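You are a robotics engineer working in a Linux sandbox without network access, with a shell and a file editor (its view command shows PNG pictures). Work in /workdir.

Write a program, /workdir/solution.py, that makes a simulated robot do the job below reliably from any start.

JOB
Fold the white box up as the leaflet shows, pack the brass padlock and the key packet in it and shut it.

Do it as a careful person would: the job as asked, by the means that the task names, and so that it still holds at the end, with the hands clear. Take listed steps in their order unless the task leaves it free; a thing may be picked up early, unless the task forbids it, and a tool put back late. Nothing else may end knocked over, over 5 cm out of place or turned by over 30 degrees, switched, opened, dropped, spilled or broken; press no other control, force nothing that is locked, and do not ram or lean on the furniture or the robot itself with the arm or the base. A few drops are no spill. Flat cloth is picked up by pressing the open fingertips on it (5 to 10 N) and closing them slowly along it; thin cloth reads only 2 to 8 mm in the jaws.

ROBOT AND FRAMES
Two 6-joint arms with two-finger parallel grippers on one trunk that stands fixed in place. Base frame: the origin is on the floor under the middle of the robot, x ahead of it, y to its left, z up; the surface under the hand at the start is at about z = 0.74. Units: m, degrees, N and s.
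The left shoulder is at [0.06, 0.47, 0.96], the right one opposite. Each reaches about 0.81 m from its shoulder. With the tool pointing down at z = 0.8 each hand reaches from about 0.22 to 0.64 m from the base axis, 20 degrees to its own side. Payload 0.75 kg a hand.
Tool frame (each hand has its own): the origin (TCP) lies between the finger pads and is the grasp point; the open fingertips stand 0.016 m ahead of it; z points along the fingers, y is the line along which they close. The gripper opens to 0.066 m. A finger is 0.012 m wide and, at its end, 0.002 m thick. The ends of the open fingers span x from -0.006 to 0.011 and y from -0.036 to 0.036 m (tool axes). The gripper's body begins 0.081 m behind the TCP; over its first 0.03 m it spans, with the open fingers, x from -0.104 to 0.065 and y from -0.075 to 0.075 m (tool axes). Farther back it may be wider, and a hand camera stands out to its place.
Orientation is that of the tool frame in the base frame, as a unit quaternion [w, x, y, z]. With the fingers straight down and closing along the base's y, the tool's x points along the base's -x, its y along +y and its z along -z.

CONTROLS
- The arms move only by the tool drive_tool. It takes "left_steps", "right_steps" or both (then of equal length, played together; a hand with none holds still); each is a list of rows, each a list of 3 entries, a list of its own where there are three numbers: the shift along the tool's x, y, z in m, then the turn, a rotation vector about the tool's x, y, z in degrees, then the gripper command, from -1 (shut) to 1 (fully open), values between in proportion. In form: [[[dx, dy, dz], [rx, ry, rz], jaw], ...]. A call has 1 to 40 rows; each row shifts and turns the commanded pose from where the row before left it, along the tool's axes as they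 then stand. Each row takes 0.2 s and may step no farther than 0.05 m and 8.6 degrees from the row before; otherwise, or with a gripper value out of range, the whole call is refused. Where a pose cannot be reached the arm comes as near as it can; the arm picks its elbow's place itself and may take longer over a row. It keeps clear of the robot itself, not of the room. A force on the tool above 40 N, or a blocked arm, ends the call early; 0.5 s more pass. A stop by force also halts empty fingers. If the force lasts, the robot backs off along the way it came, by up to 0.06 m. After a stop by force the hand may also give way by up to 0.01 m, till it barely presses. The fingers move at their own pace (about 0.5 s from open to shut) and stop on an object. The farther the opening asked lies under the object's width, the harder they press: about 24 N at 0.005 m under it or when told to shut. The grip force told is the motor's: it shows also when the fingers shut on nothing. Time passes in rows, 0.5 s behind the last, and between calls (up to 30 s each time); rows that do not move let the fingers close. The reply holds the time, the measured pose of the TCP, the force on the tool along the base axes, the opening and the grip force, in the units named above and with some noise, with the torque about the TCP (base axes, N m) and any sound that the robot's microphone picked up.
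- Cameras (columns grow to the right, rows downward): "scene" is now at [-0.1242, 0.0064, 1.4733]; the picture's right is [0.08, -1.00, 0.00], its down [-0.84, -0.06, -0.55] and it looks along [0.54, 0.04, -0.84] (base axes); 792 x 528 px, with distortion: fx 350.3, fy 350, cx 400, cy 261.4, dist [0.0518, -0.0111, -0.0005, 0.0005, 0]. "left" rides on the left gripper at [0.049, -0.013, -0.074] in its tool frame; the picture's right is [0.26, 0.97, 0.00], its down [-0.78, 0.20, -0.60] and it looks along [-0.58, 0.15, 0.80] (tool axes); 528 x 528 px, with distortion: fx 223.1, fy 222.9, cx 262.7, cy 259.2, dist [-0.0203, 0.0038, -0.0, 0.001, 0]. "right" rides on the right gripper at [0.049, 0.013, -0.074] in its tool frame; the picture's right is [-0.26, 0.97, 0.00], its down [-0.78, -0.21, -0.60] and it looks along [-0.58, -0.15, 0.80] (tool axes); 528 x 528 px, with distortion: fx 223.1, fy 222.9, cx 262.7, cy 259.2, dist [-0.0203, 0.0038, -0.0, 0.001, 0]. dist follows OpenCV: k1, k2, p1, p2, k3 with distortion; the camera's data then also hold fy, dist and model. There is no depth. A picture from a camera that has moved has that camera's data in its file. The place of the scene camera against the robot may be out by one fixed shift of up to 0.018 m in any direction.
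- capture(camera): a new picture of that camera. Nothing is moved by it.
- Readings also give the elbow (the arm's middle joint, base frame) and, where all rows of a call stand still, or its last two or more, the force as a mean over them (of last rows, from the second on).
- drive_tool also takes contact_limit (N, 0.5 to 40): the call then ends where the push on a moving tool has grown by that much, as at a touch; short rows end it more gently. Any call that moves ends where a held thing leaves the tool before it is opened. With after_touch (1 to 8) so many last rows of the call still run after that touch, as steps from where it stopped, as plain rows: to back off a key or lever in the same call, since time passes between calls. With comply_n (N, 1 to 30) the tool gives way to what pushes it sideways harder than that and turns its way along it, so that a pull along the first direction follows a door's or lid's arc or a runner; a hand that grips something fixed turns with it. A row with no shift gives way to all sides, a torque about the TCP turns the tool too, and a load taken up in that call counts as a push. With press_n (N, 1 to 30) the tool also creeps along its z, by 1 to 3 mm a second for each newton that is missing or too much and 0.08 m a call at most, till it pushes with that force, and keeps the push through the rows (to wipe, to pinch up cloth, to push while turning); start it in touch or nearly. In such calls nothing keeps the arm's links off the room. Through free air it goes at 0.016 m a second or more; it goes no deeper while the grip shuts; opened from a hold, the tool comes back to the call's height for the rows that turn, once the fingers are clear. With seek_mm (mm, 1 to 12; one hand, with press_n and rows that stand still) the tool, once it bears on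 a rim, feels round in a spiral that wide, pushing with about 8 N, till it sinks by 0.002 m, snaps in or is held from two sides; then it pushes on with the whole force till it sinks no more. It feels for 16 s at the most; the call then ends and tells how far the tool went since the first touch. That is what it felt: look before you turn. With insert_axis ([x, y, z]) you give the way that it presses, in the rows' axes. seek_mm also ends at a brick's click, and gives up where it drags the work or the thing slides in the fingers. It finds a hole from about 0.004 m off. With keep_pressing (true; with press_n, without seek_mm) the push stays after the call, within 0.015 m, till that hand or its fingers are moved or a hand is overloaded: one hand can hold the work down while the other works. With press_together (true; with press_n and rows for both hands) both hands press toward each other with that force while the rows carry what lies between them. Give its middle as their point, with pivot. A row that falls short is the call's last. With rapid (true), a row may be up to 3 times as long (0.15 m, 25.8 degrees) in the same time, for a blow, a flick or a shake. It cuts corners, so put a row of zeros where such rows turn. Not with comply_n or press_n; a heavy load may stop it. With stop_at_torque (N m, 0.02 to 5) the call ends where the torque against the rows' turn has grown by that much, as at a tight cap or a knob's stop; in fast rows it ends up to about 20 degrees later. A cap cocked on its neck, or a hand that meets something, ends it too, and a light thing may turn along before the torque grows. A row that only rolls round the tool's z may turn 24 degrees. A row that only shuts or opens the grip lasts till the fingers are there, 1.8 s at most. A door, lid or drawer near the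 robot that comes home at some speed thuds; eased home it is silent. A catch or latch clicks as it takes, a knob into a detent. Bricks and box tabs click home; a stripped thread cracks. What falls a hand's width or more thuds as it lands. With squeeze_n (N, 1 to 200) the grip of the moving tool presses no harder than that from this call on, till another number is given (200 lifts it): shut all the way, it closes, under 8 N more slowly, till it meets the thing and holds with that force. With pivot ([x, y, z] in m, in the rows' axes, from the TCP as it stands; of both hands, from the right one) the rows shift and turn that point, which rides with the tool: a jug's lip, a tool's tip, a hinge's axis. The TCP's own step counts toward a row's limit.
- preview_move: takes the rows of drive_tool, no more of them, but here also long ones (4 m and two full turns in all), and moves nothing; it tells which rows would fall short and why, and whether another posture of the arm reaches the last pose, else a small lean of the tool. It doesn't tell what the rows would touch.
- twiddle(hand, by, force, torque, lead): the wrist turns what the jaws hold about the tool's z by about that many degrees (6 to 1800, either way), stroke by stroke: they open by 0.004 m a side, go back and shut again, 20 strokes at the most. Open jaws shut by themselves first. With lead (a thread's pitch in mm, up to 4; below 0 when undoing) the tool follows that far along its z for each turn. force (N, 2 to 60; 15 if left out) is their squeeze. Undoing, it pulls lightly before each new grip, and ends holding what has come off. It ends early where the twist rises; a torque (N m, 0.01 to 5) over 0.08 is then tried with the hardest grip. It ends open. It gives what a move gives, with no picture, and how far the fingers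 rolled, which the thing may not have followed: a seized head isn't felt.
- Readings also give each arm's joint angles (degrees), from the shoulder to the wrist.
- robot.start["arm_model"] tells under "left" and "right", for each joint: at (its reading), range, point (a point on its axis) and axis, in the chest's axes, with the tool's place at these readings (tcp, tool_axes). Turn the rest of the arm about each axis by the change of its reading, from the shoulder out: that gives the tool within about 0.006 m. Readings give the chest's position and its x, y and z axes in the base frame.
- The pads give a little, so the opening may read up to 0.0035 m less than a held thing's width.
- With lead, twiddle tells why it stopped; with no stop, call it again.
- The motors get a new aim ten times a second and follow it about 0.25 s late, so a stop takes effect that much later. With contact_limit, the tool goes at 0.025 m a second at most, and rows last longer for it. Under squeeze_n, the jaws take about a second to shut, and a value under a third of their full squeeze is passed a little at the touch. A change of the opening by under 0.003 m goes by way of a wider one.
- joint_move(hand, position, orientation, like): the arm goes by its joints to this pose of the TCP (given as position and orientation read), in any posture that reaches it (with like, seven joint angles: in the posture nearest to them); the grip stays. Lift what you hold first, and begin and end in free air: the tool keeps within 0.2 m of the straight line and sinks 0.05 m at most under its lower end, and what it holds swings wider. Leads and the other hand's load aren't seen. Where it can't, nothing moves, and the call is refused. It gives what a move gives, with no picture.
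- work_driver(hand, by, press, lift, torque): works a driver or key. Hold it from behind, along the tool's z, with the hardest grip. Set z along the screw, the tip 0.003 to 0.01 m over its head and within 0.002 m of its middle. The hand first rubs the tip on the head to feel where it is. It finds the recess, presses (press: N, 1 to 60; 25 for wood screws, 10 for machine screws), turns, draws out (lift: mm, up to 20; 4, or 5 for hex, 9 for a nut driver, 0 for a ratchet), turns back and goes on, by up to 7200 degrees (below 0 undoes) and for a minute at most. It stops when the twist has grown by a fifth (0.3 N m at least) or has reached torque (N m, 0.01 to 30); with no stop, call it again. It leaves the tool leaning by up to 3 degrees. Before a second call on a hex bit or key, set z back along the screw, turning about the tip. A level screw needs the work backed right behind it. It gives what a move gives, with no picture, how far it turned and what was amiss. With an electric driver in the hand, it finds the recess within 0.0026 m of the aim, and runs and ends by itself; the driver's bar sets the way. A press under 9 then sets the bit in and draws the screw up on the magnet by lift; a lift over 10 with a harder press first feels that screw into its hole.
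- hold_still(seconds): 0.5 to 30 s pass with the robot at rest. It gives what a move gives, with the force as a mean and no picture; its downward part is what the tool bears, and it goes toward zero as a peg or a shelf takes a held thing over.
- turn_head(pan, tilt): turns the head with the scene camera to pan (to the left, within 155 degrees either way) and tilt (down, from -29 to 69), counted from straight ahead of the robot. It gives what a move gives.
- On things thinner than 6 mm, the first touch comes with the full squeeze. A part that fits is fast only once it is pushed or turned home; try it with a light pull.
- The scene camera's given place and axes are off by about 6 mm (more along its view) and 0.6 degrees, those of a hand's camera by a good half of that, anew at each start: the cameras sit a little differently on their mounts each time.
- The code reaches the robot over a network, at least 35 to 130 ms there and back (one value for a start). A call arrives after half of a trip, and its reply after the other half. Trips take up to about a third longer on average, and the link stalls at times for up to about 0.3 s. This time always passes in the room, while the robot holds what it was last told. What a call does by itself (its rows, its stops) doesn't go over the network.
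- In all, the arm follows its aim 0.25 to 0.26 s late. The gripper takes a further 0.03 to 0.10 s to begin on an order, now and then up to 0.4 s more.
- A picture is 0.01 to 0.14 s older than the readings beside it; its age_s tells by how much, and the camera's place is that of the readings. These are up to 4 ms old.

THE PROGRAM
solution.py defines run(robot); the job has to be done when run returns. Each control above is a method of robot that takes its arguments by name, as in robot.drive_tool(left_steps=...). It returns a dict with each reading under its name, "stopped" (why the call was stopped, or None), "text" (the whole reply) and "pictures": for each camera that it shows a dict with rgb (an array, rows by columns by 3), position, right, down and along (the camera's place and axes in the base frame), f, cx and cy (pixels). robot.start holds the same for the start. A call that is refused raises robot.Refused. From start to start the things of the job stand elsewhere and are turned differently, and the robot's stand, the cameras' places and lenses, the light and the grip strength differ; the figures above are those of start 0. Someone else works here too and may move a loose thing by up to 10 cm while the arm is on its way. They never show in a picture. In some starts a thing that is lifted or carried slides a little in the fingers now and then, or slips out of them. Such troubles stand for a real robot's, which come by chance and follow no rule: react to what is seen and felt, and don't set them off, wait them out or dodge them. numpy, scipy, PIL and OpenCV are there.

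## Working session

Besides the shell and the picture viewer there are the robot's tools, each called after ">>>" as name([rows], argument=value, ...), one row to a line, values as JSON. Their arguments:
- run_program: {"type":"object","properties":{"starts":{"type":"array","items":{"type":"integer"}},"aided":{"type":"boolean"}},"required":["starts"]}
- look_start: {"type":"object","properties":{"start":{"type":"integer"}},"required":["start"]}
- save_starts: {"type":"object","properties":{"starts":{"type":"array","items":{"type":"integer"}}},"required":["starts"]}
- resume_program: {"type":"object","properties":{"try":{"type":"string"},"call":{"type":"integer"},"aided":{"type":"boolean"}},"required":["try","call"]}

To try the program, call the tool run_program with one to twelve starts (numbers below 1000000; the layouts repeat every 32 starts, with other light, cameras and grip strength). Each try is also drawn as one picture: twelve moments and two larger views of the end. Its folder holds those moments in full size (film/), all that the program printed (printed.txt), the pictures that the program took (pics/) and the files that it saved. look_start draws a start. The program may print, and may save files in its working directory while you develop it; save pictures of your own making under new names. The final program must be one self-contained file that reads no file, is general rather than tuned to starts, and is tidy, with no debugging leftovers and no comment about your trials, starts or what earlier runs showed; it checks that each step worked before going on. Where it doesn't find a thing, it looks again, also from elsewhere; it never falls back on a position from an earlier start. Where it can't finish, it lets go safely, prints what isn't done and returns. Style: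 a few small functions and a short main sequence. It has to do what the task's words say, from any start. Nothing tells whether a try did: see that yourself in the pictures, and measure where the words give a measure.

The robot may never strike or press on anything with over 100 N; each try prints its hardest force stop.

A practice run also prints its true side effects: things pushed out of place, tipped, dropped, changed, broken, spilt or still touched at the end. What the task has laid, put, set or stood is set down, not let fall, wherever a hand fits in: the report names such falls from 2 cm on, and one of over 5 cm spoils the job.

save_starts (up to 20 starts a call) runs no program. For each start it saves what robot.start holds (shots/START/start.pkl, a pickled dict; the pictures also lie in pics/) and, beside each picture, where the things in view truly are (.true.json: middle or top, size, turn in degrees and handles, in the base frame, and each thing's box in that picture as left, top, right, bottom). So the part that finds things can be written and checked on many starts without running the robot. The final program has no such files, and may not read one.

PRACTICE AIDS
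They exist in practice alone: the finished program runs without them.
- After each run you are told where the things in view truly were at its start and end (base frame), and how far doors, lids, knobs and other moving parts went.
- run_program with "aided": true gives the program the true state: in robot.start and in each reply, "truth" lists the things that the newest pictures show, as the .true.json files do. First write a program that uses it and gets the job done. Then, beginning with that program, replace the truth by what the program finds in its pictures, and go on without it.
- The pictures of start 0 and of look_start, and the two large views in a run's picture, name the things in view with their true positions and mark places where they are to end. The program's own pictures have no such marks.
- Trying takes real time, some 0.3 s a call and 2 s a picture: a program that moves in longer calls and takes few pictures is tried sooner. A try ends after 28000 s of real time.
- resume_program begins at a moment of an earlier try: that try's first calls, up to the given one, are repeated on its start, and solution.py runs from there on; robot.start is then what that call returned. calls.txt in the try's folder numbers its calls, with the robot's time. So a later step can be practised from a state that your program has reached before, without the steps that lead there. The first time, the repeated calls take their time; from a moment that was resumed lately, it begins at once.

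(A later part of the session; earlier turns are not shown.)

>>> run_program(starts=[23,4,10,17,28,11,19], aided=true)

```text
start 23: the program ran to its end; ended at 787 s after 384 calls; force stops 6, the hardest at 40 N; side effects: none; picture: runs/077_start23/film.png
truly, at the start (base frame, m): white box middle [0.424, -0.049, 0.741], turned -173.0 degrees; brass padlock middle [0.382, 0.335, 0.748], turned -17.0 degrees; white box inside top [0.424, -0.051, 0.743], turned -173.0 degrees; key packet middle [0.422, 0.204, 0.748], turned -35.0 degrees; white box right side middle [0.312, -0.062, 0.741], turned to -0.0 degrees (shut 90.0, open 0.0); white box right front ear middle [0.3, 0.034, 0.741], turned to -0.0 degrees (shut 90.0, open 0.0); white box right back ear middle [0.323, -0.159, 0.741], turned to 0.0 degrees (shut 90.0, open 0.0); white box front wall middle [0.413, 0.048, 0.741], turned to -0.0 degrees (shut 90.0, open 0.0); white box back wall middle [0.436, -0.147, 0.741], turned to -0.0 degrees (shut 90.0, open 0.0); white box wall top middle [0.409, 0.078, 0.741], turned to -0.0 degrees (shut 90.0, open 0.0); white box inner wall middle [0.406, 0.107, 0.741], turned to -0.0 degrees (shut 90.0, open 0.0); white box left side middle [0.536, -0.036, 0.741], turned to -0.0 degrees (shut 90.0, open 0.0); white box right lid wing middle [0.345, -0.254, 0.741], turned to 0.0 degrees (shut 90.0, open 0.0); white box left front ear middle [0.525, 0.061, 0.741], turned to -0.0 degrees (shut 90.0, open 0.0); white box lid middle [0.446, -0.239, 0.741], turned to -0.0 degrees (shut 90.0, open 0.0); white box left back ear middle [0.548, -0.133, 0.741], turned to 0.0 degrees (shut 90.0, open 0.0)
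truly, at the end (base frame, m): white box middle [0.356, -0.017, 0.741], turned -177.0 degrees; brass padlock middle [0.338, 0.279, 0.748], turned -90.0 degrees; white box inside top [0.356, -0.019, 0.743], turned -177.0 degrees; key packet middle [0.441, 0.278, 0.748], turned 2.0 degrees; white box inner wall middle [0.352, 0.065, 0.802], turned to 74.7 degrees (shut 90.0, open 0.0); white box wall top middle [0.351, 0.088, 0.787], turned to 26.8 degrees (shut 90.0, open 0.0); white box left front ear middle [0.41, 0.055, 0.768], turned to 88.9 degrees (shut 90.0, open 0.0); white box left back ear middle [0.417, -0.083, 0.768], turned to 88.8 degrees (shut 90.0, open 0.0); white box front wall middle [0.352, 0.071, 0.763], turned to 52.0 degrees (shut 90.0, open 0.0); white box right back ear middle [0.302, -0.088, 0.768], turned to 89.4 degrees (shut 90.0, open 0.0); white box back wall middle [0.361, -0.115, 0.743], turned to 4.0 degrees (shut 90.0, open 0.0); white box right front ear middle [0.296, 0.049, 0.768], turned to 88.9 degrees (shut 90.0, open 0.0); white box lid middle [0.366, -0.208, 0.749], turned to -0.5 degrees (shut 90.0, open 0.0); white box left side middle [0.443, -0.013, 0.768], turned to 90.1 degrees (shut 90.0, open 0.0); white box right side middle [0.27, -0.021, 0.768], turned to 89.7 degrees (shut 90.0, open 0.0); white box left lid wing middle [0.468, -0.206, 0.749], turned to 0.3 degrees (shut 90.0, open 0.0)
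truly, parts that move: white box right side turns from 90 (shut) to 0 (open) degrees: -0 at the start, -0 to 150 on the way, 89.7 at the end; white box right front ear turns from 90 (shut) to 0 (open) degrees: -0 at the start, -41.1 to 159.1 on the way, 88.9 at the end; white box right back ear turns from 90 (shut) to 0 (open) degrees: 0 at the start, -41 to 160.9 on the way, 89.4 at the end; white box front wall turns from 90 (shut) to 0 (open) degrees: -0 at the start, -0.1 to 90.6 on the way, 52 at the end; white box back wall turns from 90 (shut) to 0 (open) degrees: -0 at the start, -0.6 to 19 on the way, 4 at the end; white box wall top turns from 90 (shut) to 0 (open) degrees: -0 at the start, -0 to 94.5 on the way, 26.8 at the end; white box inner wall turns from 90 (shut) to 0 (open) degrees: -0 at the start, -0.1 to 127.1 on the way, 74.7 at the end; white box left side turns from 90 (shut) to 0 (open) degrees: -0 at the start, -0 to 151.2 on the way, 90.1 at the end
FAILED the front wall's tabs would not click home t787 box 356 -17 183  R=90 L=90 rf=89 lf=89 rb=89 lb=89 F=52 T=27 I=75 B=4

start 4: the program ran to its end; ended at 848 s after 416 calls; force stops 4, the hardest at 40 N; side effects: none; picture: runs/077_start4/film.png
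truly, at the start (base frame, m): white box middle [0.337, -0.123, 0.741], turned -155.0 degrees; brass padlock middle [0.278, 0.11, 0.748], turned -80.0 degrees; white box inside top [0.338, -0.125, 0.743], turned -155.0 degrees; key packet middle [0.445, 0.174, 0.748], turned 123.0 degrees; white box back wall middle [0.378, -0.212, 0.741], turned to -0.0 degrees (shut 90.0, open 0.0); white box left back ear middle [0.481, -0.165, 0.741], turned to 0.0 degrees (shut 90.0, open 0.0); white box inner wall middle [0.271, 0.02, 0.741], turned to -0.0 degrees (shut 90.0, open 0.0); white box lid middle [0.417, -0.297, 0.741], turned to 0.0 degrees (shut 90.0, open 0.0); white box left side middle [0.44, -0.076, 0.741], turned to -0.0 degrees (shut 90.0, open 0.0); white box right back ear middle [0.275, -0.259, 0.741], turned to 0.0 degrees (shut 90.0, open 0.0); white box left front ear middle [0.399, 0.013, 0.741], turned to -0.0 degrees (shut 90.0, open 0.0); white box wall top middle [0.284, -0.007, 0.741], turned to -0.0 degrees (shut 90.0, open 0.0); white box right side middle [0.234, -0.171, 0.741], turned to -0.0 degrees (shut 90.0, open 0.0); white box left lid wing middle [0.511, -0.257, 0.741], turned to 0.0 degrees (shut 90.0, open 0.0); white box front wall middle [0.296, -0.034, 0.741], turned to -0.0 degrees (shut 90.0, open 0.0); white box right lid wing middle [0.326, -0.342, 0.741], turned to 0.0 degrees (shut 90.0, open 0.0)
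truly, at the end (base frame, m): white box middle [0.368, -0.019, 0.741], turned -179.0 degrees; brass padlock middle [0.304, 0.266, 0.748], turned -90.0 degrees; white box inside top [0.368, -0.02, 0.743], turned -179.0 degrees; key packet middle [0.448, 0.267, 0.748], turned -180.0 degrees; white box inner wall middle [0.366, 0.065, 0.802], turned to 79.0 degrees (shut 90.0, open 0.0); white box wall top middle [0.366, 0.087, 0.787], turned to 19.8 degrees (shut 90.0, open 0.0); white box front wall middle [0.366, 0.069, 0.763], turned to 51.9 degrees (shut 90.0, open 0.0); white box left front ear middle [0.423, 0.051, 0.767], turned to 89.4 degrees (shut 90.0, open 0.0); white box left back ear middle [0.426, -0.087, 0.767], turned to 87.7 degrees (shut 90.0, open 0.0); white box right back ear middle [0.312, -0.088, 0.768], turned to 90.5 degrees (shut 90.0, open 0.0); white box right front ear middle [0.309, 0.049, 0.768], turned to 89.0 degrees (shut 90.0, open 0.0); white box back wall middle [0.37, -0.117, 0.745], turned to 7.0 degrees (shut 90.0, open 0.0); white box lid middle [0.372, -0.209, 0.756], turned to -0.3 degrees (shut 90.0, open 0.0); white box left side middle [0.454, -0.017, 0.768], turned to 91.1 degrees (shut 90.0, open 0.0); white box left lid wing middle [0.474, -0.21, 0.756], turned to 0.1 degrees (shut 90.0, open 0.0); white box right side middle [0.281, -0.02, 0.768], turned to 89.8 degrees (shut 90.0, open 0.0)
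truly, parts that move: white box back wall turns from 90 (shut) to 0 (open) degrees: -0 at the start, -1.4 to 26.4 on the way, 7 at the end; white box left back ear turns from 90 (shut) to 0 (open) degrees: 0 at the start, -56.9 to 161 on the way, 87.7 at the end; white box inner wall turns from 90 (shut) to 0 (open) degrees: -0 at the start, -0.2 to 133.4 on the way, 79 at the end; white box lid turns from 90 (shut) to 0 (open) degrees: 0 at the start, -0.9 to 2.3 on the way, -0.3 at the end; white box left side turns from 90 (shut) to 0 (open) degrees: -0 at the start, -0 to 154.2 on the way, 91.1 at the end; white box right back ear turns from 90 (shut) to 0 (open) degrees: 0 at the start, -63.4 to 161.5 on the way, 90.5 at the end; white box left front ear turns from 90 (shut) to 0 (open) degrees: -0 at the start, -50.2 to 160.4 on the way, 89.4 at the end; white box wall top turns from 90 (shut) to 0 (open) degrees: -0 at the start, -0.1 to 89.1 on the way, 19.8 at the end
FAILED the front wall's tabs would not click home t848 box 368 -19 181  R=90 L=91 rf=89 lf=89 rb=90 lb=88 F=52 T=20 I=79 B=7

start 10: the program ran to its end; ended at 757 s after 387 calls; force stops 5, the hardest at 54 N; side effects: none; picture: runs/077_start10/film.png
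truly, at the start (base frame, m): white box middle [0.364, -0.126, 0.741], turned -17.0 degrees; brass padlock middle [0.559, 0.128, 0.748], turned -108.0 degrees; white box inside top [0.364, -0.125, 0.743], turned -17.0 degrees; key packet middle [0.355, 0.209, 0.748], turned 56.0 degrees; white box left side middle [0.255, -0.093, 0.741], turned to -0.0 degrees (shut 90.0, open 0.0); white box front wall middle [0.335, -0.22, 0.741], turned to -0.0 degrees (shut 90.0, open 0.0); white box left lid wing middle [0.323, 0.089, 0.741], turned to 0.0 degrees (shut 90.0, open 0.0); white box left front ear middle [0.227, -0.187, 0.741], turned to -0.0 degrees (shut 90.0, open 0.0); white box wall top middle [0.327, -0.249, 0.741], turned to -0.0 degrees (shut 90.0, open 0.0); white box back wall middle [0.392, -0.032, 0.741], turned to -0.0 degrees (shut 90.0, open 0.0); white box left back ear middle [0.284, 0.0, 0.741], turned to 0.0 degrees (shut 90.0, open 0.0); white box inner wall middle [0.318, -0.277, 0.741], turned to -0.0 degrees (shut 90.0, open 0.0); white box lid flap middle [0.445, 0.141, 0.741], turned to 0.0 degrees (shut 90.0, open 0.0); white box right side middle [0.472, -0.159, 0.741], turned to -0.0 degrees (shut 90.0, open 0.0); white box lid middle [0.419, 0.057, 0.741], turned to 0.0 degrees (shut 90.0, open 0.0); white box right front ear middle [0.444, -0.252, 0.741], turned to -0.0 degrees (shut 90.0, open 0.0)
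truly, at the end (base frame, m): white box middle [0.357, -0.029, 0.741], turned -1.0 degrees; brass padlock middle [0.346, -0.314, 0.748], turned -87.0 degrees; white box inside top [0.357, -0.027, 0.743], turned -1.0 degrees; key packet middle [0.451, -0.318, 0.748], turned 0.0 degrees; white box inner wall middle [0.356, -0.113, 0.803], turned to 75.4 degrees (shut 90.0, open 0.0); white box wall top middle [0.355, -0.134, 0.787], turned to 22.1 degrees (shut 90.0, open 0.0); white box right back ear middle [0.415, 0.037, 0.768], turned to 91.8 degrees (shut 90.0, open 0.0); white box right front ear middle [0.413, -0.099, 0.768], turned to 88.9 degrees (shut 90.0, open 0.0); white box front wall middle [0.355, -0.117, 0.762], turned to 51.7 degrees (shut 90.0, open 0.0); white box left back ear middle [0.301, 0.041, 0.768], turned to 89.3 degrees (shut 90.0, open 0.0); white box back wall middle [0.359, 0.069, 0.745], turned to 8.0 degrees (shut 90.0, open 0.0); white box left front ear middle [0.299, -0.097, 0.768], turned to 88.8 degrees (shut 90.0, open 0.0); white box lid middle [0.36, 0.161, 0.758], turned to -0.3 degrees (shut 90.0, open 0.0); white box right side middle [0.443, -0.031, 0.768], turned to 90.9 degrees (shut 90.0, open 0.0); white box right lid wing middle [0.462, 0.162, 0.759], turned to 1.3 degrees (shut 90.0, open 0.0); white box left side middle [0.271, -0.028, 0.768], turned to 90.8 degrees (shut 90.0, open 0.0)
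truly, parts that move: white box left side turns from 90 (shut) to 0 (open) degrees: -0 at the start, -0 to 157.3 on the way, 90.8 at the end; white box front wall turns from 90 (shut) to 0 (open) degrees: -0 at the start, -0.1 to 90.6 on the way, 51.7 at the end; white box left lid wing turns from 90 (shut) to 0 (open) degrees: 0 at the start, 0 to 0.1 on the way, 0.1 at the end; white box left front ear turns from 90 (shut) to 0 (open) degrees: -0 at the start, -62.4 to 160 on the way, 88.8 at the end; white box wall top turns from 90 (shut) to 0 (open) degrees: -0 at the start, -0.2 to 97.7 on the way, 22.1 at the end; white box back wall turns from 90 (shut) to 0 (open) degrees: -0 at the start, -0.2 to 24.9 on the way, 8 at the end; white box left back ear turns from 90 (shut) to 0 (open) degrees: 0 at the start, -66.8 to 158.7 on the way, 89.3 at the end; white box inner wall turns from 90 (shut) to 0 (open) degrees: -0 at the start, -0.2 to 129.5 on the way, 75.4 at the end
FAILED the front wall's tabs would not click home t756 box 357 -29 359  R=91 L=91 rf=89 lf=89 rb=92 lb=89 F=52 T=22 I=75 B=8 rw=1 flap=1

start 17: the program ran to its end; ended at 872 s after 430 calls; force stops 5, the hardest at 40 N; side effects: none; picture: runs/077_start17/film.png
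truly, at the start (base frame, m): white box middle [0.418, -0.183, 0.741], turned 177.0 degrees; brass padlock middle [0.689, 0.159, 0.748], turned -19.0 degrees; white box inside top [0.418, -0.184, 0.743], turned 177.0 degrees; key packet middle [0.468, 0.24, 0.748], turned 75.0 degrees; white box back wall middle [0.414, -0.281, 0.741], turned to -0.0 degrees (shut 90.0, open 0.0); white box right side middle [0.305, -0.178, 0.741], turned to -0.0 degrees (shut 90.0, open 0.0); white box right back ear middle [0.301, -0.275, 0.741], turned to 0.0 degrees (shut 90.0, open 0.0); white box front wall middle [0.423, -0.085, 0.741], turned to -0.0 degrees (shut 90.0, open 0.0); white box left side middle [0.531, -0.188, 0.741], turned to -0.0 degrees (shut 90.0, open 0.0); white box right front ear middle [0.31, -0.08, 0.741], turned to -0.0 degrees (shut 90.0, open 0.0); white box wall top middle [0.424, -0.055, 0.741], turned to -0.0 degrees (shut 90.0, open 0.0); white box left back ear middle [0.527, -0.285, 0.741], turned to 0.0 degrees (shut 90.0, open 0.0); cover screw middle [0.413, 0.633, 0.765], turned 90.0 degrees; lever key middle [0.416, 0.577, 0.781], turned -90.0 degrees; white box lid middle [0.41, -0.374, 0.741], turned to -0.0 degrees (shut 90.0, open 0.0); deadbolt middle [0.414, 0.743, 0.749], turned -86.0 degrees
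truly, at the end (base frame, m): white box middle [0.383, -0.016, 0.741], turned -179.0 degrees; brass padlock middle [0.565, 0.283, 0.748], turned -90.0 degrees; white box inside top [0.383, -0.018, 0.743], turned -179.0 degrees; key packet middle [0.453, 0.281, 0.748], turned -1.0 degrees; white box inner wall middle [0.381, 0.072, 0.807], turned to 76.2 degrees (shut 90.0, open 0.0); white box wall top middle [0.381, 0.09, 0.786], turned to 10.4 degrees (shut 90.0, open 0.0); white box left front ear middle [0.439, 0.054, 0.768], turned to 89.3 degrees (shut 90.0, open 0.0); white box front wall middle [0.381, 0.072, 0.762], turned to 51.8 degrees (shut 90.0, open 0.0); white box left back ear middle [0.442, -0.086, 0.768], turned to 84.6 degrees (shut 90.0, open 0.0); white box right back ear middle [0.327, -0.088, 0.768], turned to 85.3 degrees (shut 90.0, open 0.0); white box right front ear middle [0.325, 0.051, 0.768], turned to 89.3 degrees (shut 90.0, open 0.0); white box back wall middle [0.385, -0.114, 0.745], turned to 6.9 degrees (shut 90.0, open 0.0); white box lid middle [0.387, -0.207, 0.756], turned to -0.2 degrees (shut 90.0, open 0.0); white box left side middle [0.47, -0.014, 0.768], turned to 89.8 degrees (shut 90.0, open 0.0); white box left lid wing middle [0.489, -0.208, 0.756], turned to 0.5 degrees (shut 90.0, open 0.0); white box right side middle [0.297, -0.018, 0.768], turned to 89.8 degrees (shut 90.0, open 0.0)
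truly, parts that move: white box back wall turns from 90 (shut) to 0 (open) degrees: -0 at the start, -0.6 to 26.6 on the way, 6.9 at the end; white box right side turns from 90 (shut) to 0 (open) degrees: -0 at the start, -0 to 153.9 on the way, 89.8 at the end; white box right back ear turns from 90 (shut) to 0 (open) degrees: 0 at the start, -55.2 to 159.9 on the way, 85.3 at the end; white box front wall turns from 90 (shut) to 0 (open) degrees: -0 at the start, -0.1 to 90.5 on the way, 51.8 at the end; white box left side turns from 90 (shut) to 0 (open) degrees: -0 at the start, -0 to 151 on the way, 89.8 at the end; white box right front ear turns from 90 (shut) to 0 (open) degrees: -0 at the start, -55.3 to 160.7 on the way, 89.3 at the end; white box wall top turns from 90 (shut) to 0 (open) degrees: -0 at the start, -8.2 to 93 on the way, 10.4 at the end; white box left back ear turns from 90 (shut) to 0 (open) degrees: 0 at the start, -39.6 to 158.8 on the way, 84.6 at the end
FAILED the front wall's tabs would not click home t871 box 383 -16 181  R=90 L=90 rf=89 lf=89 rb=85 lb=85 F=52 T=10 I=76 B=7 flap=1

start 28: the program ran to its end; ended at 837 s after 404 calls; force stops 3, the hardest at 40 N; side effects: none; picture: runs/077_start28/film.png
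truly, at the start (base frame, m): white box middle [0.458, -0.101, 0.741], turned 145.0 degrees; brass padlock middle [0.375, 0.15, 0.748], turned 142.0 degrees; white box inside top [0.457, -0.103, 0.743], turned 145.0 degrees; key packet middle [0.563, 0.188, 0.748], turned -142.0 degrees; white box right back ear middle [0.309, -0.116, 0.741], turned to 0.0 degrees (shut 90.0, open 0.0); white box right lid wing middle [0.263, -0.202, 0.741], turned to 0.0 degrees (shut 90.0, open 0.0); white box back wall middle [0.401, -0.182, 0.741], turned to -0.0 degrees (shut 90.0, open 0.0); white box lid middle [0.348, -0.258, 0.741], turned to -0.0 degrees (shut 90.0, open 0.0); white box right side middle [0.365, -0.036, 0.741], turned to -0.0 degrees (shut 90.0, open 0.0); white box right front ear middle [0.421, 0.043, 0.741], turned to -0.0 degrees (shut 90.0, open 0.0); white box lid flap middle [0.297, -0.331, 0.741], turned to 0.0 degrees (shut 90.0, open 0.0); white box left back ear middle [0.494, -0.246, 0.741], turned to 0.0 degrees (shut 90.0, open 0.0); white box left lid wing middle [0.43, -0.319, 0.741], turned to 0.0 degrees (shut 90.0, open 0.0); white box left side middle [0.55, -0.166, 0.741], turned to -0.0 degrees (shut 90.0, open 0.0); white box front wall middle [0.514, -0.021, 0.741], turned to -0.0 degrees (shut 90.0, open 0.0); white box wall top middle [0.531, 0.004, 0.741], turned to -0.0 degrees (shut 90.0, open 0.0)
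truly, at the end (base frame, m): white box middle [0.402, 0.065, 0.741], turned -179.0 degrees; brass padlock middle [0.453, 0.263, 0.748], turned 90.0 degrees; white box inside top [0.402, 0.063, 0.743], turned -179.0 degrees; key packet middle [0.354, 0.261, 0.748], turned -179.0 degrees; white box inner wall middle [0.401, 0.159, 0.803], turned to 70.8 degrees (shut 90.0, open 0.0); white box wall top middle [0.401, 0.176, 0.781], turned to 19.7 degrees (shut 90.0, open 0.0); white box left front ear middle [0.458, 0.132, 0.768], turned to 92.6 degrees (shut 90.0, open 0.0); white box left back ear middle [0.459, -0.002, 0.768], turned to 90.6 degrees (shut 90.0, open 0.0); white box front wall middle [0.401, 0.156, 0.76], turned to 43.9 degrees (shut 90.0, open 0.0); white box right back ear middle [0.346, -0.003, 0.767], turned to 91.8 degrees (shut 90.0, open 0.0); white box back wall middle [0.403, -0.033, 0.745], turned to 8.3 degrees (shut 90.0, open 0.0); white box right front ear middle [0.345, 0.133, 0.767], turned to 89.5 degrees (shut 90.0, open 0.0); white box lid middle [0.404, -0.125, 0.758], turned to -0.8 degrees (shut 90.0, open 0.0); white box left side middle [0.488, 0.066, 0.768], turned to 90.7 degrees (shut 90.0, open 0.0); white box left lid wing middle [0.506, -0.127, 0.758], turned to 0.2 degrees (shut 90.0, open 0.0); white box right side middle [0.316, 0.064, 0.768], turned to 91.0 degrees (shut 90.0, open 0.0)
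truly, parts that move: white box right back ear turns from 90 (shut) to 0 (open) degrees: 0 at the start, -70.3 to 162.8 on the way, 91.8 at the end; white box right lid wing turns from 90 (shut) to 0 (open) degrees: 0 at the start, 0 to 0.1 on the way, 0.1 at the end; white box back wall turns from 90 (shut) to 0 (open) degrees: -0 at the start, -0.8 to 33.1 on the way, 8.3 at the end; white box lid turns from 90 (shut) to 0 (open) degrees: -0 at the start, -1.1 to 0.5 on the way, -0.8 at the end; white box right side turns from 90 (shut) to 0 (open) degrees: -0 at the start, -0 to 158.4 on the way, 91 at the end; white box right front ear turns from 90 (shut) to 0 (open) degrees: -0 at the start, -70.3 to 159 on the way, 89.5 at the end; white box lid flap turns from 90 (shut) to 0 (open) degrees: 0 at the start, 0 to 0.9 on the way, 0.8 at the end; white box left back ear turns from 90 (shut) to 0 (open) degrees: 0 at the start, -41 to 160.7 on the way, 90.6 at the end
FAILED the front wall's tabs would not click home t837 box 402 65 181  R=91 L=91 rf=90 lf=93 rb=92 lb=91 F=44 T=20 I=71 B=8

start 11: the program ran to its end; ended at 779 s after 380 calls; force stops 0; side effects: none; picture: runs/077_start11/film.png
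truly, at the start (base frame, m): white box middle [0.397, -0.213, 0.741], turned 168.0 degrees; brass padlock middle [0.373, 0.113, 0.748], turned 64.0 degrees; white box inside top [0.396, -0.214, 0.743], turned 168.0 degrees; key packet middle [0.581, 0.035, 0.748], turned 41.0 degrees; deadbolt middle [0.364, 0.643, 0.749], turned -86.0 degrees; cover screw middle [0.363, 0.533, 0.765], turned 90.0 degrees; white box lid middle [0.357, -0.4, 0.741], turned to -0.0 degrees (shut 90.0, open 0.0); white box back wall middle [0.377, -0.309, 0.741], turned to -0.0 degrees (shut 90.0, open 0.0); white box left lid wing middle [0.456, -0.424, 0.741], turned to 0.0 degrees (shut 90.0, open 0.0); white box left back ear middle [0.487, -0.331, 0.741], turned to 0.0 degrees (shut 90.0, open 0.0); keyhole curtain middle [0.426, 0.722, 0.749], turned -65.0 degrees; lever key middle [0.366, 0.477, 0.781], turned -90.0 degrees; cover screw middle [0.363, 0.507, 0.765], turned 90.0 degrees; lock cover middle [0.463, 0.613, 0.747], turned -93.0 degrees; white box lid flap middle [0.339, -0.486, 0.741], turned to 0.0 degrees (shut 90.0, open 0.0); white box right lid wing middle [0.257, -0.382, 0.741], turned to 0.0 degrees (shut 90.0, open 0.0)
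truly, at the end (base frame, m): white box wall top middle [0.395, 0.11, 0.794], turned to 90.9 degrees (shut 90.0, open 0.0); white box front wall middle [0.395, 0.114, 0.768], turned to 89.5 degrees (shut 90.0, open 0.0); white box inner wall middle [0.395, 0.107, 0.768], turned to 88.3 degrees (shut 90.0, open 0.0); white box lid flap middle [0.395, 0.102, 0.766], turned to 84.7 degrees (shut 90.0, open 0.0); white box back wall middle [0.393, -0.031, 0.768], turned to 87.8 degrees (shut 90.0, open 0.0); white box lid middle [0.394, 0.035, 0.791], turned to 95.0 degrees (shut 90.0, open 0.0); white box left side middle [0.481, 0.041, 0.768], turned to 89.8 degrees (shut 90.0, open 0.0); white box right lid wing middle [0.313, 0.038, 0.771], turned to 92.9 degrees (shut 90.0, open 0.0); white box right side middle [0.308, 0.043, 0.768], turned to 89.8 degrees (shut 90.0, open 0.0); leaflet middle [0.705, -0.271, 0.873], turned -91.0 degrees; lever key middle [0.366, 0.477, 0.781], turned -90.0 degrees
truly, parts that move: white box lid turns from 90 (shut) to 0 (open) degrees: -0 at the start, -0.3 to 95.1 on the way, 95 at the end; white box back wall turns from 90 (shut) to 0 (open) degrees: -0 at the start, -0.6 to 91.2 on the way, 87.8 at the end; white box left lid wing turns from 90 (shut) to 0 (open) degrees: 0 at the start, 0 to 162.7 on the way, 94.7 at the end; white box left back ear turns from 90 (shut) to 0 (open) degrees: 0 at the start, -37.8 to 160 on the way, 89.5 at the end; white box lid flap turns from 90 (shut) to 0 (open) degrees: 0 at the start, 0 to 114.9 on the way, 84.7 at the end; white box right lid wing turns from 90 (shut) to 0 (open) degrees: 0 at the start, -0.1 to 159.4 on the way, 92.9 at the end; white box left side turns from 90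 (shut) to 0 (open) degrees: -0 at the start, -0 to 150.4 on the way, 89.8 at the end; white box right back ear turns from 90 (shut) to 0 (open) degrees: 0 at the start, -32.3 to 162.8 on the way, 89.5 at the end
END t779 box 394 42 179  R=90 L=90 rf=90 lf=90 rb=90 lb=90 F=90 T=91 I=88 B=88 lid=95 rw=93 lw=95 flap=85

start 19: the program ran to its end; ended at 797 s after 416 calls; force stops 4, the hardest at 40 N; side effects: none; picture: runs/077_start19/film.png
truly, at the start (base frame, m): white box middle [0.34, -0.151, 0.741], turned -173.0 degrees; brass padlock middle [0.532, 0.08, 0.748], turned 4.0 degrees; white box inside top [0.34, -0.152, 0.743], turned -173.0 degrees; key packet middle [0.4, 0.183, 0.748], turned 118.0 degrees; white box back wall middle [0.351, -0.248, 0.741], turned to -0.0 degrees (shut 90.0, open 0.0); white box inner wall middle [0.322, 0.006, 0.741], turned to -0.0 degrees (shut 90.0, open 0.0); white box left back ear middle [0.463, -0.235, 0.741], turned to 0.0 degrees (shut 90.0, open 0.0); white box left side middle [0.452, -0.138, 0.741], turned to -0.0 degrees (shut 90.0, open 0.0); white box wall top middle [0.325, -0.023, 0.741], turned to -0.0 degrees (shut 90.0, open 0.0); white box lid middle [0.362, -0.341, 0.741], turned to -0.0 degrees (shut 90.0, open 0.0); white box right back ear middle [0.239, -0.261, 0.741], turned to 0.0 degrees (shut 90.0, open 0.0); white box right side middle [0.227, -0.164, 0.741], turned to -0.0 degrees (shut 90.0, open 0.0); white box left lid wing middle [0.463, -0.332, 0.741], turned to 0.0 degrees (shut 90.0, open 0.0); white box front wall middle [0.328, -0.053, 0.741], turned to -0.0 degrees (shut 90.0, open 0.0); white box right lid wing middle [0.261, -0.356, 0.741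], turned to 0.0 degrees (shut 90.0, open 0.0); white box left front ear middle [0.441, -0.041, 0.741], turned to -0.0 degrees (shut 90.0, open 0.0)
truly, at the end (base frame, m): white box middle [0.378, 0.067, 0.741], turned -179.0 degrees; brass padlock middle [0.475, 0.266, 0.748], turned 92.0 degrees; white box inside top [0.378, 0.065, 0.743], turned -179.0 degrees; key packet middle [0.328, 0.266, 0.748], turned 179.0 degrees; white box inner wall middle [0.376, 0.16, 0.802], turned to 74.5 degrees (shut 90.0, open 0.0); white box wall top middle [0.375, 0.178, 0.781], turned to 18.7 degrees (shut 90.0, open 0.0); white box left front ear middle [0.433, 0.135, 0.768], turned to 91.2 degrees (shut 90.0, open 0.0); white box left back ear middle [0.436, 0.0, 0.768], turned to 90.6 degrees (shut 90.0, open 0.0); white box front wall middle [0.376, 0.157, 0.76], turned to 43.9 degrees (shut 90.0, open 0.0); white box right back ear middle [0.322, -0.002, 0.768], turned to 91.9 degrees (shut 90.0, open 0.0); white box right front ear middle [0.32, 0.133, 0.768], turned to 90.3 degrees (shut 90.0, open 0.0); white box back wall middle [0.38, -0.032, 0.745], turned to 7.1 degrees (shut 90.0, open 0.0); white box lid middle [0.382, -0.124, 0.755], turned to -0.7 degrees (shut 90.0, open 0.0); white box left side middle [0.464, 0.068, 0.768], turned to 90.5 degrees (shut 90.0, open 0.0); white box left lid wing middle [0.484, -0.125, 0.756], turned to 0.3 degrees (shut 90.0, open 0.0); white box right side middle [0.292, 0.065, 0.768], turned to 90.6 degrees (shut 90.0, open 0.0)
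truly, parts that move: white box back wall turns from 90 (shut) to 0 (open) degrees: -0 at the start, -0.6 to 28.3 on the way, 7.1 at the end; white box inner wall turns from 90 (shut) to 0 (open) degrees: -0 at the start, -0.1 to 128.2 on the way, 74.5 at the end; white box left back ear turns from 90 (shut) to 0 (open) degrees: 0 at the start, -41.7 to 161.4 on the way, 90.6 at the end; white box left side turns from 90 (shut) to 0 (open) degrees: -0 at the start, -0 to 151.4 on the way, 90.5 at the end; white box wall top turns from 90 (shut) to 0 (open) degrees: -0 at the start, -0 to 96.8 on the way, 18.7 at the end; white box lid turns from 90 (shut) to 0 (open) degrees: -0 at the start, -0.9 to 1.8 on the way, -0.7 at the end; white box right back ear turns from 90 (shut) to 0 (open) degrees: 0 at the start, -63.8 to 163.6 on the way, 91.9 at the end; white box right side turns from 90 (shut) to 0 (open) degrees: -0 at the start, -0 to 156.9 on the way, 90.6 at the end
FAILED the front wall's tabs would not click home t796 box 378 67 181  R=91 L=90 rf=90 lf=91 rb=92 lb=91 F=44 T=19 I=74 B=7
```

```bash
cd /workdir; for s in 23 4 10 17 28 19 11; do echo "== $s"; awk '/^front/{n++} n==1' runs/077_start$s/log.txt | head -9 | cut -c1-170; done; echo; awk '/^front/{n++} n==2' runs/077_start23/log.txt | cut -c1-170
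```

```text
== 23
front
  off 1 1st(-1 T=16 I=15) 2nd(-4 T=29) T=41 [35. 40.] held - [35. 40.] F[-12.  20.   8.]
  creased t461 box 379 -31 179  T=19 I=3 l e[0 0 1] r[0 0 0] F[-7  4  5] g0.0/16
  over t469 box 380 -30 179  rf=94 lf=94 F=91 T=79 I=14 l e[0 0 2] r[0 0 0] F[-9 15  6] g44.4/2
  down  rf=90 lf=90 F=88 T=94 I=39 l e[ 2  1 -3] r[0 0 0] F[-2  8  8] g44.8/7
  tight t475 box 376 -26 181 tilt2 F=89 T=42 I=114 l e[-4 -4 -5] r[0 0 0] F[ 13 -22 -14] g26.2/18
  light t478 box 376 -26 181  F=89 T=41 I=115 l e[-4 -3 -1] r[0 0 0] F[-7  9  6] g26.6/19
  ! 486.6 stopped in row 5 (left hand): the force on the tool passed its limit at 40 N (the readings are from after the 
  TROUBLE roll_front the arms were stopped: stopped in row 5 (left hand): the force on the tool passed its limi t487 box 370 -20 183 tilt19 T=33 I=127 B=19
== 4
front
  off 0 1st(-1 T=17 I=17) 2nd(-3 F=2 T=23) F=-0 T=40 I=20 [32. 41.] held - [32. 41.] F[-10.  17.   6.]
  creased t515 box 387 -23 180  T=18 I=7 l e[0 1 1] r[0 0 0] F[-6  3  5] g0.0/26
  over  rf=95 F=91 T=75 I=18 l e[-2 -1  3] r[0 0 0] F[-7 12  6] g44.0/2
  down  rf=90 lf=90 F=87 T=89 I=41 l e[-1  0 -2] r[0 0 0] F[-6 11  6] g45.5/15
  tight t528 box 381 -17 181  F=88 T=28 I=119 l e[-8 -5 -7] r[0 0 0] F[ 10 -20 -17] g31.0/27
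  light t531 box 380 -16 181  F=88 T=27 I=120 l e[-9 -4 -1] r[0 0 0] F[-5  4  9] g30.8/27
  ! 533.0 stopped in row 7 (left hand): the force on the tool passed its limit at 40 N (the readings are from after the 
  TROUBLE roll_front the arms were stopped: stopped in row 7 (left hand): the force on the tool passed its limi t533 box 378 -12 183 tilt15 F=90 T=27 I=132 B=15
== 10
front
  off 0 1st(-1 T=21 I=16) 2nd(-5 T=29) T=43 [31. 41.] held - [31. 41.] F[-10. -14.   6.]
  creased t505 box 391 -21 0  T=19 I=5 r e[ 0 -2  1] r[0 0 0] F[-5 -2  4] g0.0/19
  over  rf=96 lf=96 F=91 T=73 I=15 r e[-1  1  5] r[1 0 0] F[ -8 -11   7] g45.2/3
  down  rf=92 lf=92 T=98 I=39 r e[-1  1  1] r[0 0 0] F[-5 -8  8] g44.0/4
  tight t518 box 391 -21 0 tilt1 F=90 T=70 I=110 r e[-1  0  1] r[0 0 0] F[ 8  9 -9] g8.5/23
  light t520 box 391 -21 0  F=90 T=71 I=109 r e[-1  0  6] r[0 0 0] F[-2 -2 16] g8.5/23
  pressed  F=90 T=70 I=109 r e[-1 -1  1] r[0 0 0] F[ 0  2 -6] g0.0/20
look#256 0.91 t532 box 389 -18 0  d[1 0] -0.4 rf=90(+3) lf=90(+2) F=90(-3) T=70(+18) I=109(-17) 
== 17
front
  off 1 1st(-0 F=2 T=14 I=14) 2nd(1 F=5 T=12 I=11) F=-0 T=23 I=21 [42. 38.] held - [42. 38.] F[-12.  23.   7.]
  creased t543 box 402 -23 179  T=8 I=7 l e[-1  2 -1] r[0 0 0] F[-6  3  6] g0.0/22
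  over  F=90 T=78 I=18 l e[-2  0  1] r[0 0 0] F[-2  6  6] g44.8/5
  down  rf=90 lf=90 F=88 T=93 I=36 l e[-1  2 -2] r[0 0 0] F[-7 12  6] g46.6/12
  tight t557 box 397 -17 180  F=88 T=28 I=119 l e[-8 -4 -7] r[0 0 0] F[ 11 -20 -16] g30.7/28
  light  F=88 T=27 I=120 l e[-8 -4  0] r[0 0 0] F[-1 -2 10] g30.3/27
  ! 561.4 stopped in row 6 (left hand): the force on the tool passed its limit at 40 N (the readings are from after the 
  TROUBLE roll_front the arms were stopped: stopped in row 6 (left hand): the force on the tool passed its limi t561 box 393 -12 182 tilt6 F=90 T=32 I=126 B=6
== 28
front
  off -0 1st(-1 T=18 I=18) 2nd(-6 T=30 I=20) T=43 [30. 41.] held - [30. 41.] F[-8. 15.  4.]
  creased t512 box 390 -18 180  T=20 I=8 l e[-1 -1  0] r[0 0 0] F[-6  2  6] g0.2/23
  over t519 box 391 -18 180  rf=103 lf=104 F=91 T=73 I=18 l e[-2 -1  4] r[-1  0  0] F[-8 13  8] g44.6/3
  down t522 box 391 -19 180  rf=90 lf=90 F=88 T=95 I=42 l e[ 1 -1 -1] r[0 0 0] F[-3  7  6] g43.6/7
  ! 522.6 stopped in row 1 (left hand): the held thing left the tool; the commanded pose is now the measured one
  tight t526 box 394 -20 179 tilt7 F=62 T=30 I=64 l e[ 4 -5 10] r[-1 -1  0] F[  9 -13  -8] g40.7/28
  light t529 box 394 -21 179 tilt2 F=61 T=26 I=75 l e[3 1 4] r[ 0 -1  0] F[-5  7  4] g39.7/30
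  pressed t537 box 392 -22 182 tilt33 F=26 T=24 I=75 l e[-2 -4  1] r[-1  0  1] F[  4  -8 -15] g37.4/30
== 19
front
  off 1 1st(-1 T=16 I=15) 2nd(-1 F=3) F=-0 T=33 I=17 [38. 40.] held - [38. 40.] F[-12.  21.   8.]
  creased t498 box 395 -28 179  T=14 I=4 l e[0 1 1] r[0 0 0] F[-5  3  5] g0.0/23
  over  F=90 T=78 I=15 l e[ 0 -1  3] r[-1  0  0] F[-7 12  5] g44.4/1
  down  T=97 I=40 l e[2 1 0] r[0 0 0] F[-5  9  4] g44.7/5
  tight t511 box 391 -24 181 tilt1 F=90 T=30 I=128 l e[-6 -4 -5] r[0 0 0] F[  8 -16 -15] g24.5/28
  light t514 box 391 -24 181  F=90 T=29 I=128 l e[-6 -4 -1] r[0 0 0] F[ 0 -2  8] g23.8/28
  ! 515.3 stopped in row 7 (right hand): the force on the tool passed its limit at 40 N (the readings are from after the
  TROUBLE roll_front the arms were stopped: stopped in row 7 (right hand): the force on the tool passed its lim t515 box 391 -15 181 tilt14 T=51 I=123 B=13 lid=2
== 11
front
  off 0 1st(0 F=2 T=14 I=14) 2nd(1 F=5 T=12 I=12) F=-0 T=28 I=18 [41. 38.] held - [41. 38.] F[-12.  20.   6.]
  creased t468 box 393 -26 176  T=10 I=6 l e[4 1 0] r[0 0 0] F[-3  2  4] g0.0/18
  over t476 box 394 -25 176  R=88 rf=95 F=91 T=78 I=17 l e[ 0 -1  2] r[0 0 0] F[-7 12  6] g43.9/2
  down t478 box 394 -26 176  R=90 rf=91 lf=92 T=98 I=39 l e[ 2 -1  1] r[0 0 0] F[-5 11 10] g43.9/4
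  tight t481 box 394 -25 176 tilt1 F=90 T=70 I=110 l e[2 0 0] r[0 0 0] F[  7 -10  -9] g8.4/19
  light t484 box 394 -25 176  F=90 T=71 I=109 l e[2 0 4] r[ 0 -1  0] F[-5  7 14] g8.4/20
  ! 488.0 heard: click, click
  pressed  F=90 T=83 I=96 l e[ 1  0 -2] r[0 0 0] F[ 2 -1 -6] g0.0/16

front
  creased t533 box 371 -23 180  - l e[-1  1  2] r[0 0 0] F[ 1 -2  4] g65.9/0
  over t538 box 371 -22 180  rf=91 lf=91 F=90 l e[-3  0 -2] r[0 0 0] F[-7 13  1] g43.4/0
  down t541 box 372 -22 180  rf=89 F=85 T=50 l e[ 0  3 -4] r[0 0 0] F[-9 19  6] g47.1/4
  tight t544 box 365 -16 181  F=84 T=25 I=108 l e[-7 -6 -6] r[0 0 0] F[ 12 -23 -16] g37.9/22
  light  F=84 T=21 I=112 l e[-7 -5 -1] r[0 0 0] F[-7  6  8] g36.7/20
  ! 548.8 stopped in row 6 (left hand): the force on the tool passed its limit at 40 N (the readings are from after the 
  TROUBLE roll_front the arms were stopped: stopped in row 6 (left hand): the force on the tool passed its limi t549 box 360 -9 182 tilt5 lf=89 T=23 I=110
look#260 0.89 t559 box 358 -20 182  d[1 0] -0.4 F=52(-2) T=38(+50) I=75(+17) 
look#264 0.93 t564 box 358 -20 182  d[1 0] -0.3 T=38(+23) I=75(-20) 
look#272 0.95 t582 box 369 -26 180  d[0 0] 0.2 T=38(+23) I=75(-20) 
```

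```bash
cd /workdir && for s in 23 4 10 17 28 19 11; do echo "== $s $(grep -B1 -m1 '^front' runs/077_start$s/log.txt | head -1 | cut -c1-150)"; done; awk '/^front/{n++} n>=1' runs/077_start11/log.txt | tail -n +9 | cut -c1-190; for s in 11 17; do grep -m12 'found\|grip\|TROUBLE\|rehome' runs/077_start$s/log.txt | cut -c1-100; done; grep -c rehome runs/077*/log.txt
```

```text
== 23 look#199 0.92 t431 box 378 -31 179  d[0 0] -0.8 lf=92(-0) 
== 4 look#231 0.92 t484 box 386 -23 180  d[1 1] 0.1 lf=95(+0) 
== 10 look#230 0.90 t475 box 390 -21 0  d[ 1 -1] -0.3 lf=92(+0) 
== 17 look#249 0.87 t515 box 400 -23 180  d[ 2 -1] -1.0 lf=92(-1) 
== 28 look#220 0.90 t481 box 389 -18 180  d[1 0] -0.1 lf=93(+0) 
== 19 look#246 0.92 t469 box 394 -28 180  d[ 1 -1] -0.7 lf=91(+0) 
== 11 look#207 0.89 t440 box 392 -25 176  d[ 0 -1] 0.2 lf=95(-1) 
  pressed  F=90 T=83 I=96 l e[ 1  0 -2] r[0 0 0] F[ 2 -1 -6] g0.0/16
look#232 0.93 t494 box 392 -27 176  d[ 1 -1] -0.6 lf=90(+5) F=90(-2) T=83(+5) I=96(-5) 
look#240 0.83 t507 box 390 79 179  d[ 2 -2] -0.2 T=83(+5) 
crease_wing ('wing', -1)
  off 1 1st(-2 lw=29) 2nd(-6 lw=37) lw=158 [-31.  13.] held lw=163 [-32.  11.] F[ 2. -2.  5.]
look#255 0.83 t544 box 388 89 178  d[ 1 -1] -0.1 T=83(+5) lw=95(-0) 
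look#263 0.84 t557 box 413 81 179  d[ 2 -1] 0.1 T=83(+5) 
crease_wing ('wing', 1)
  off -1 1st(-1 rw=19) 2nd(-3 rw=30) rw=155 [-27.  13.] held rw=159 [-29.  11.] F[-6. -2.  7.]
look#278 0.83 t593 box 409 89 179  d[ 1 -2] -0.3 T=83(+5) rw=93(-2) 
look#286 0.82 t604 box 392 83 180  d[ 1 -2] -0.4  
crease_flap flap
  off 3 1st(-2 flap=20) 2nd(-4 flap=36) flap=114 [-15.  31.] held - [-15.  31.] F[ -3. -10.   5.]
look#299 0.84 t634 box 389 91 179  d[ 1 -3] 0.2 flap=61(+1) 
look#307 0.90 t646 box 391 30 180  d[ 1 -2] -0.4  
raise_lid back
  up t667 box 392 29 180  B=87 lid=10 r e[-1  1  2] r[0 0 0] F[-8 -9  2] g0.1/16
look#318 0.78 t677 box 390 32 180  d[ 0 -1] 0.2 B=37(-0) 
  found padlock 0.64 [320 225] 90 d[0 2] -1
  found padlock 0.80 [319 222] 93 d[-1 -1] 2
  grip l e[ 1 -1 -1] r[0 0 0] F[-1  1  7] g39.9/23
look#331 0.74 t704 box 390 32 180  d[0 0] -0.1  
  found padlock 0.49 [424  37] 180 d[4 2] 2
  found packet 0.43 [482 227] 90 d[1 6] 1
  found packet 0.65 [479 220] 87 d[-2 -1] -2
  grip l e[0 0 2] r[0 0 0] F[-2  1  6] g42.8/23
  rehome False l e[ 5  1 -4] r[1 0 0] F[-2  2  1] g65.6/0
look#347 0.73 t726 box 390 32 180  d[1 0] -0.0  
  found packet 0.37 [358  39] 0 d[3 4] -2
  found packet 0.35 [348  47] 0 d[-7 12] -2
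  rehome False l e[-4  0 -5] r[0 0 0] F[-8 10 -4] g65.6/0
  found packet 0.45 [352  47] 0 d[-3 12] -2
shut
  s8 t743 box 390 32 180  T=89 I=91 B=61 lid=3 r e[-4  0  2] r[0 1 0] F[-3 -3 -4] g0.0/18
  s10 t745 box 391 32 180  B=89 lid=6 r e[-2 -1  1] r[0 0 0] F[-8 -8  2] g0.0/18
  s11  B=90 lid=20 r e[-2 -1  3] r[0 0 0] F[-7 -9  5] g20.1/0
  s12  T=90 I=89 lid=37 r e[-2  2  4] r[0 0 0] F[3 0 5] g50.2/0
  s13  lid=47 r e[-2  2  5] r[0 0 0] F[ 0 -3 10] g62.1/0
  s14 t750 box 391 33 180  rb=111 lb=110 r e[0 1 9] r[1 0 0] F[-14 -20  19] g58.2/0
  s9 t755 box 392 39 180  rb=97 lb=97 lid=59 r e[-2  2  1] r[0 0 0] F[-7 -8  6] g59.8/0
  p1  flap=78 l e[-1  1  0] r[0 0 0] F[-10   9   2] g0.0/18
  p2  flap=97 l e[-2 -3  1] r[0 0 0] F[-11   9   1] g0.0/18
  p3  flap=109 l e[-2 -1  0] r[0 0 1] F[-11  10   1] g0.0/18
  d1 t760 box 393 41 180  lid=61 flap=113 r e[-1  2  5] r[1 0 0] F[-10 -14  11] g59.4/0
  d2 t761 box 395 42 179  lid=66 flap=107 r e[0 3 7] r[1 0 0] F[-10 -15  15] g59.1/0
  away t762 box 394 42 179  rb=93 lb=92 lid=78 flap=97 l e[0 2 1] r[0 0 0] F[11 -6 -5] g0.0/18
  d3  rb=90 lb=90 B=88 lid=94 flap=86 r e[-4 -1 -5] r[ 0  0 -1] F[ -8 -11   4] g59.6/0
  press  flap=84 l e[-2  4 -7] r[1 0 0] F[ 0  2 10] g0.0/18
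look#380 0.92 t779 box 394 42 179  d[ 0 -2] 0.2 rb=90(+6) T=91(-3) I=88(+4) B=88(+0) lid=95(-2) flap=85(+1) 
END t779 box 394 42 179  R=90 L=90 rf=90 lf=90 rb=90 lb=90 F=90 T=91 I=88 B=88 lid=95 rw=93 lw=95 flap=85
  rehome False l e[2 5 4] r[0 0 0] F[  3 -11  -2] g65.7/0
  found padlock 0.65 [384 111] 60 d[0 1] -4
  found packet 0.50 [582  41] 130 d[5 2] -1
  found padlock 0.75 [383 110] 63 d[-1  0] -1
  grip l e[-1  0  0] r[0 0 0] F[ 3 -2  6] g39.7/23
  found padlock 0.65 [320 225] 90 d[0 2] -1
  found packet 0.50 [582  41] 130 d[5 2] -1
  found packet 0.50 [582  41] 130 d[5 2] -1
  found padlock 0.65 [320 225] 90 d[0 2] -1
  found packet 0.48 [480 127] 130 d[4 3] 2
  found padlock 0.65 [320 225] 90 d[0 2] -1
  found packet 0.70 [475 124] 130 d[-1  0] 2
  found padlock 0.66 [687 146] 340 d[3 2] -1
  found packet 0.48 [475 244] 160 d[6 4] -5
  found padlock 0.67 [553 218] 330 d[3 2] -2
  found packet 0.47 [475 244] 170 d[6 4] 5
  found padlock 0.76 [554 215] 333 d[ 4 -1] 1
  grip l e[2 1 2] r[ 0 -1  0] F[2 0 5] g39.4/33
  found padlock 0.66 [553 286] 270 d[3 3] 0
  found packet 0.47 [475 244] 170 d[6 4] 5
  found packet 0.47 [475 244] 160 d[6 4] -5
  found padlock 0.67 [553 286] 270 d[3 3] 0
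  found packet 0.70 [470 239] 163 d[ 1 -1] -2
  grip l e[0 0 1] r[ 0 -1  0] F[ 4 -2  7] g42.5/32
runs/077_start10/log.txt:0
runs/077_start11/log.txt:3
runs/077_start17/log.txt:0
runs/077_start19/log.txt:8
runs/077_start23/log.txt:2
runs/077_start28/log.txt:2
runs/077_start4/log.txt:5
```

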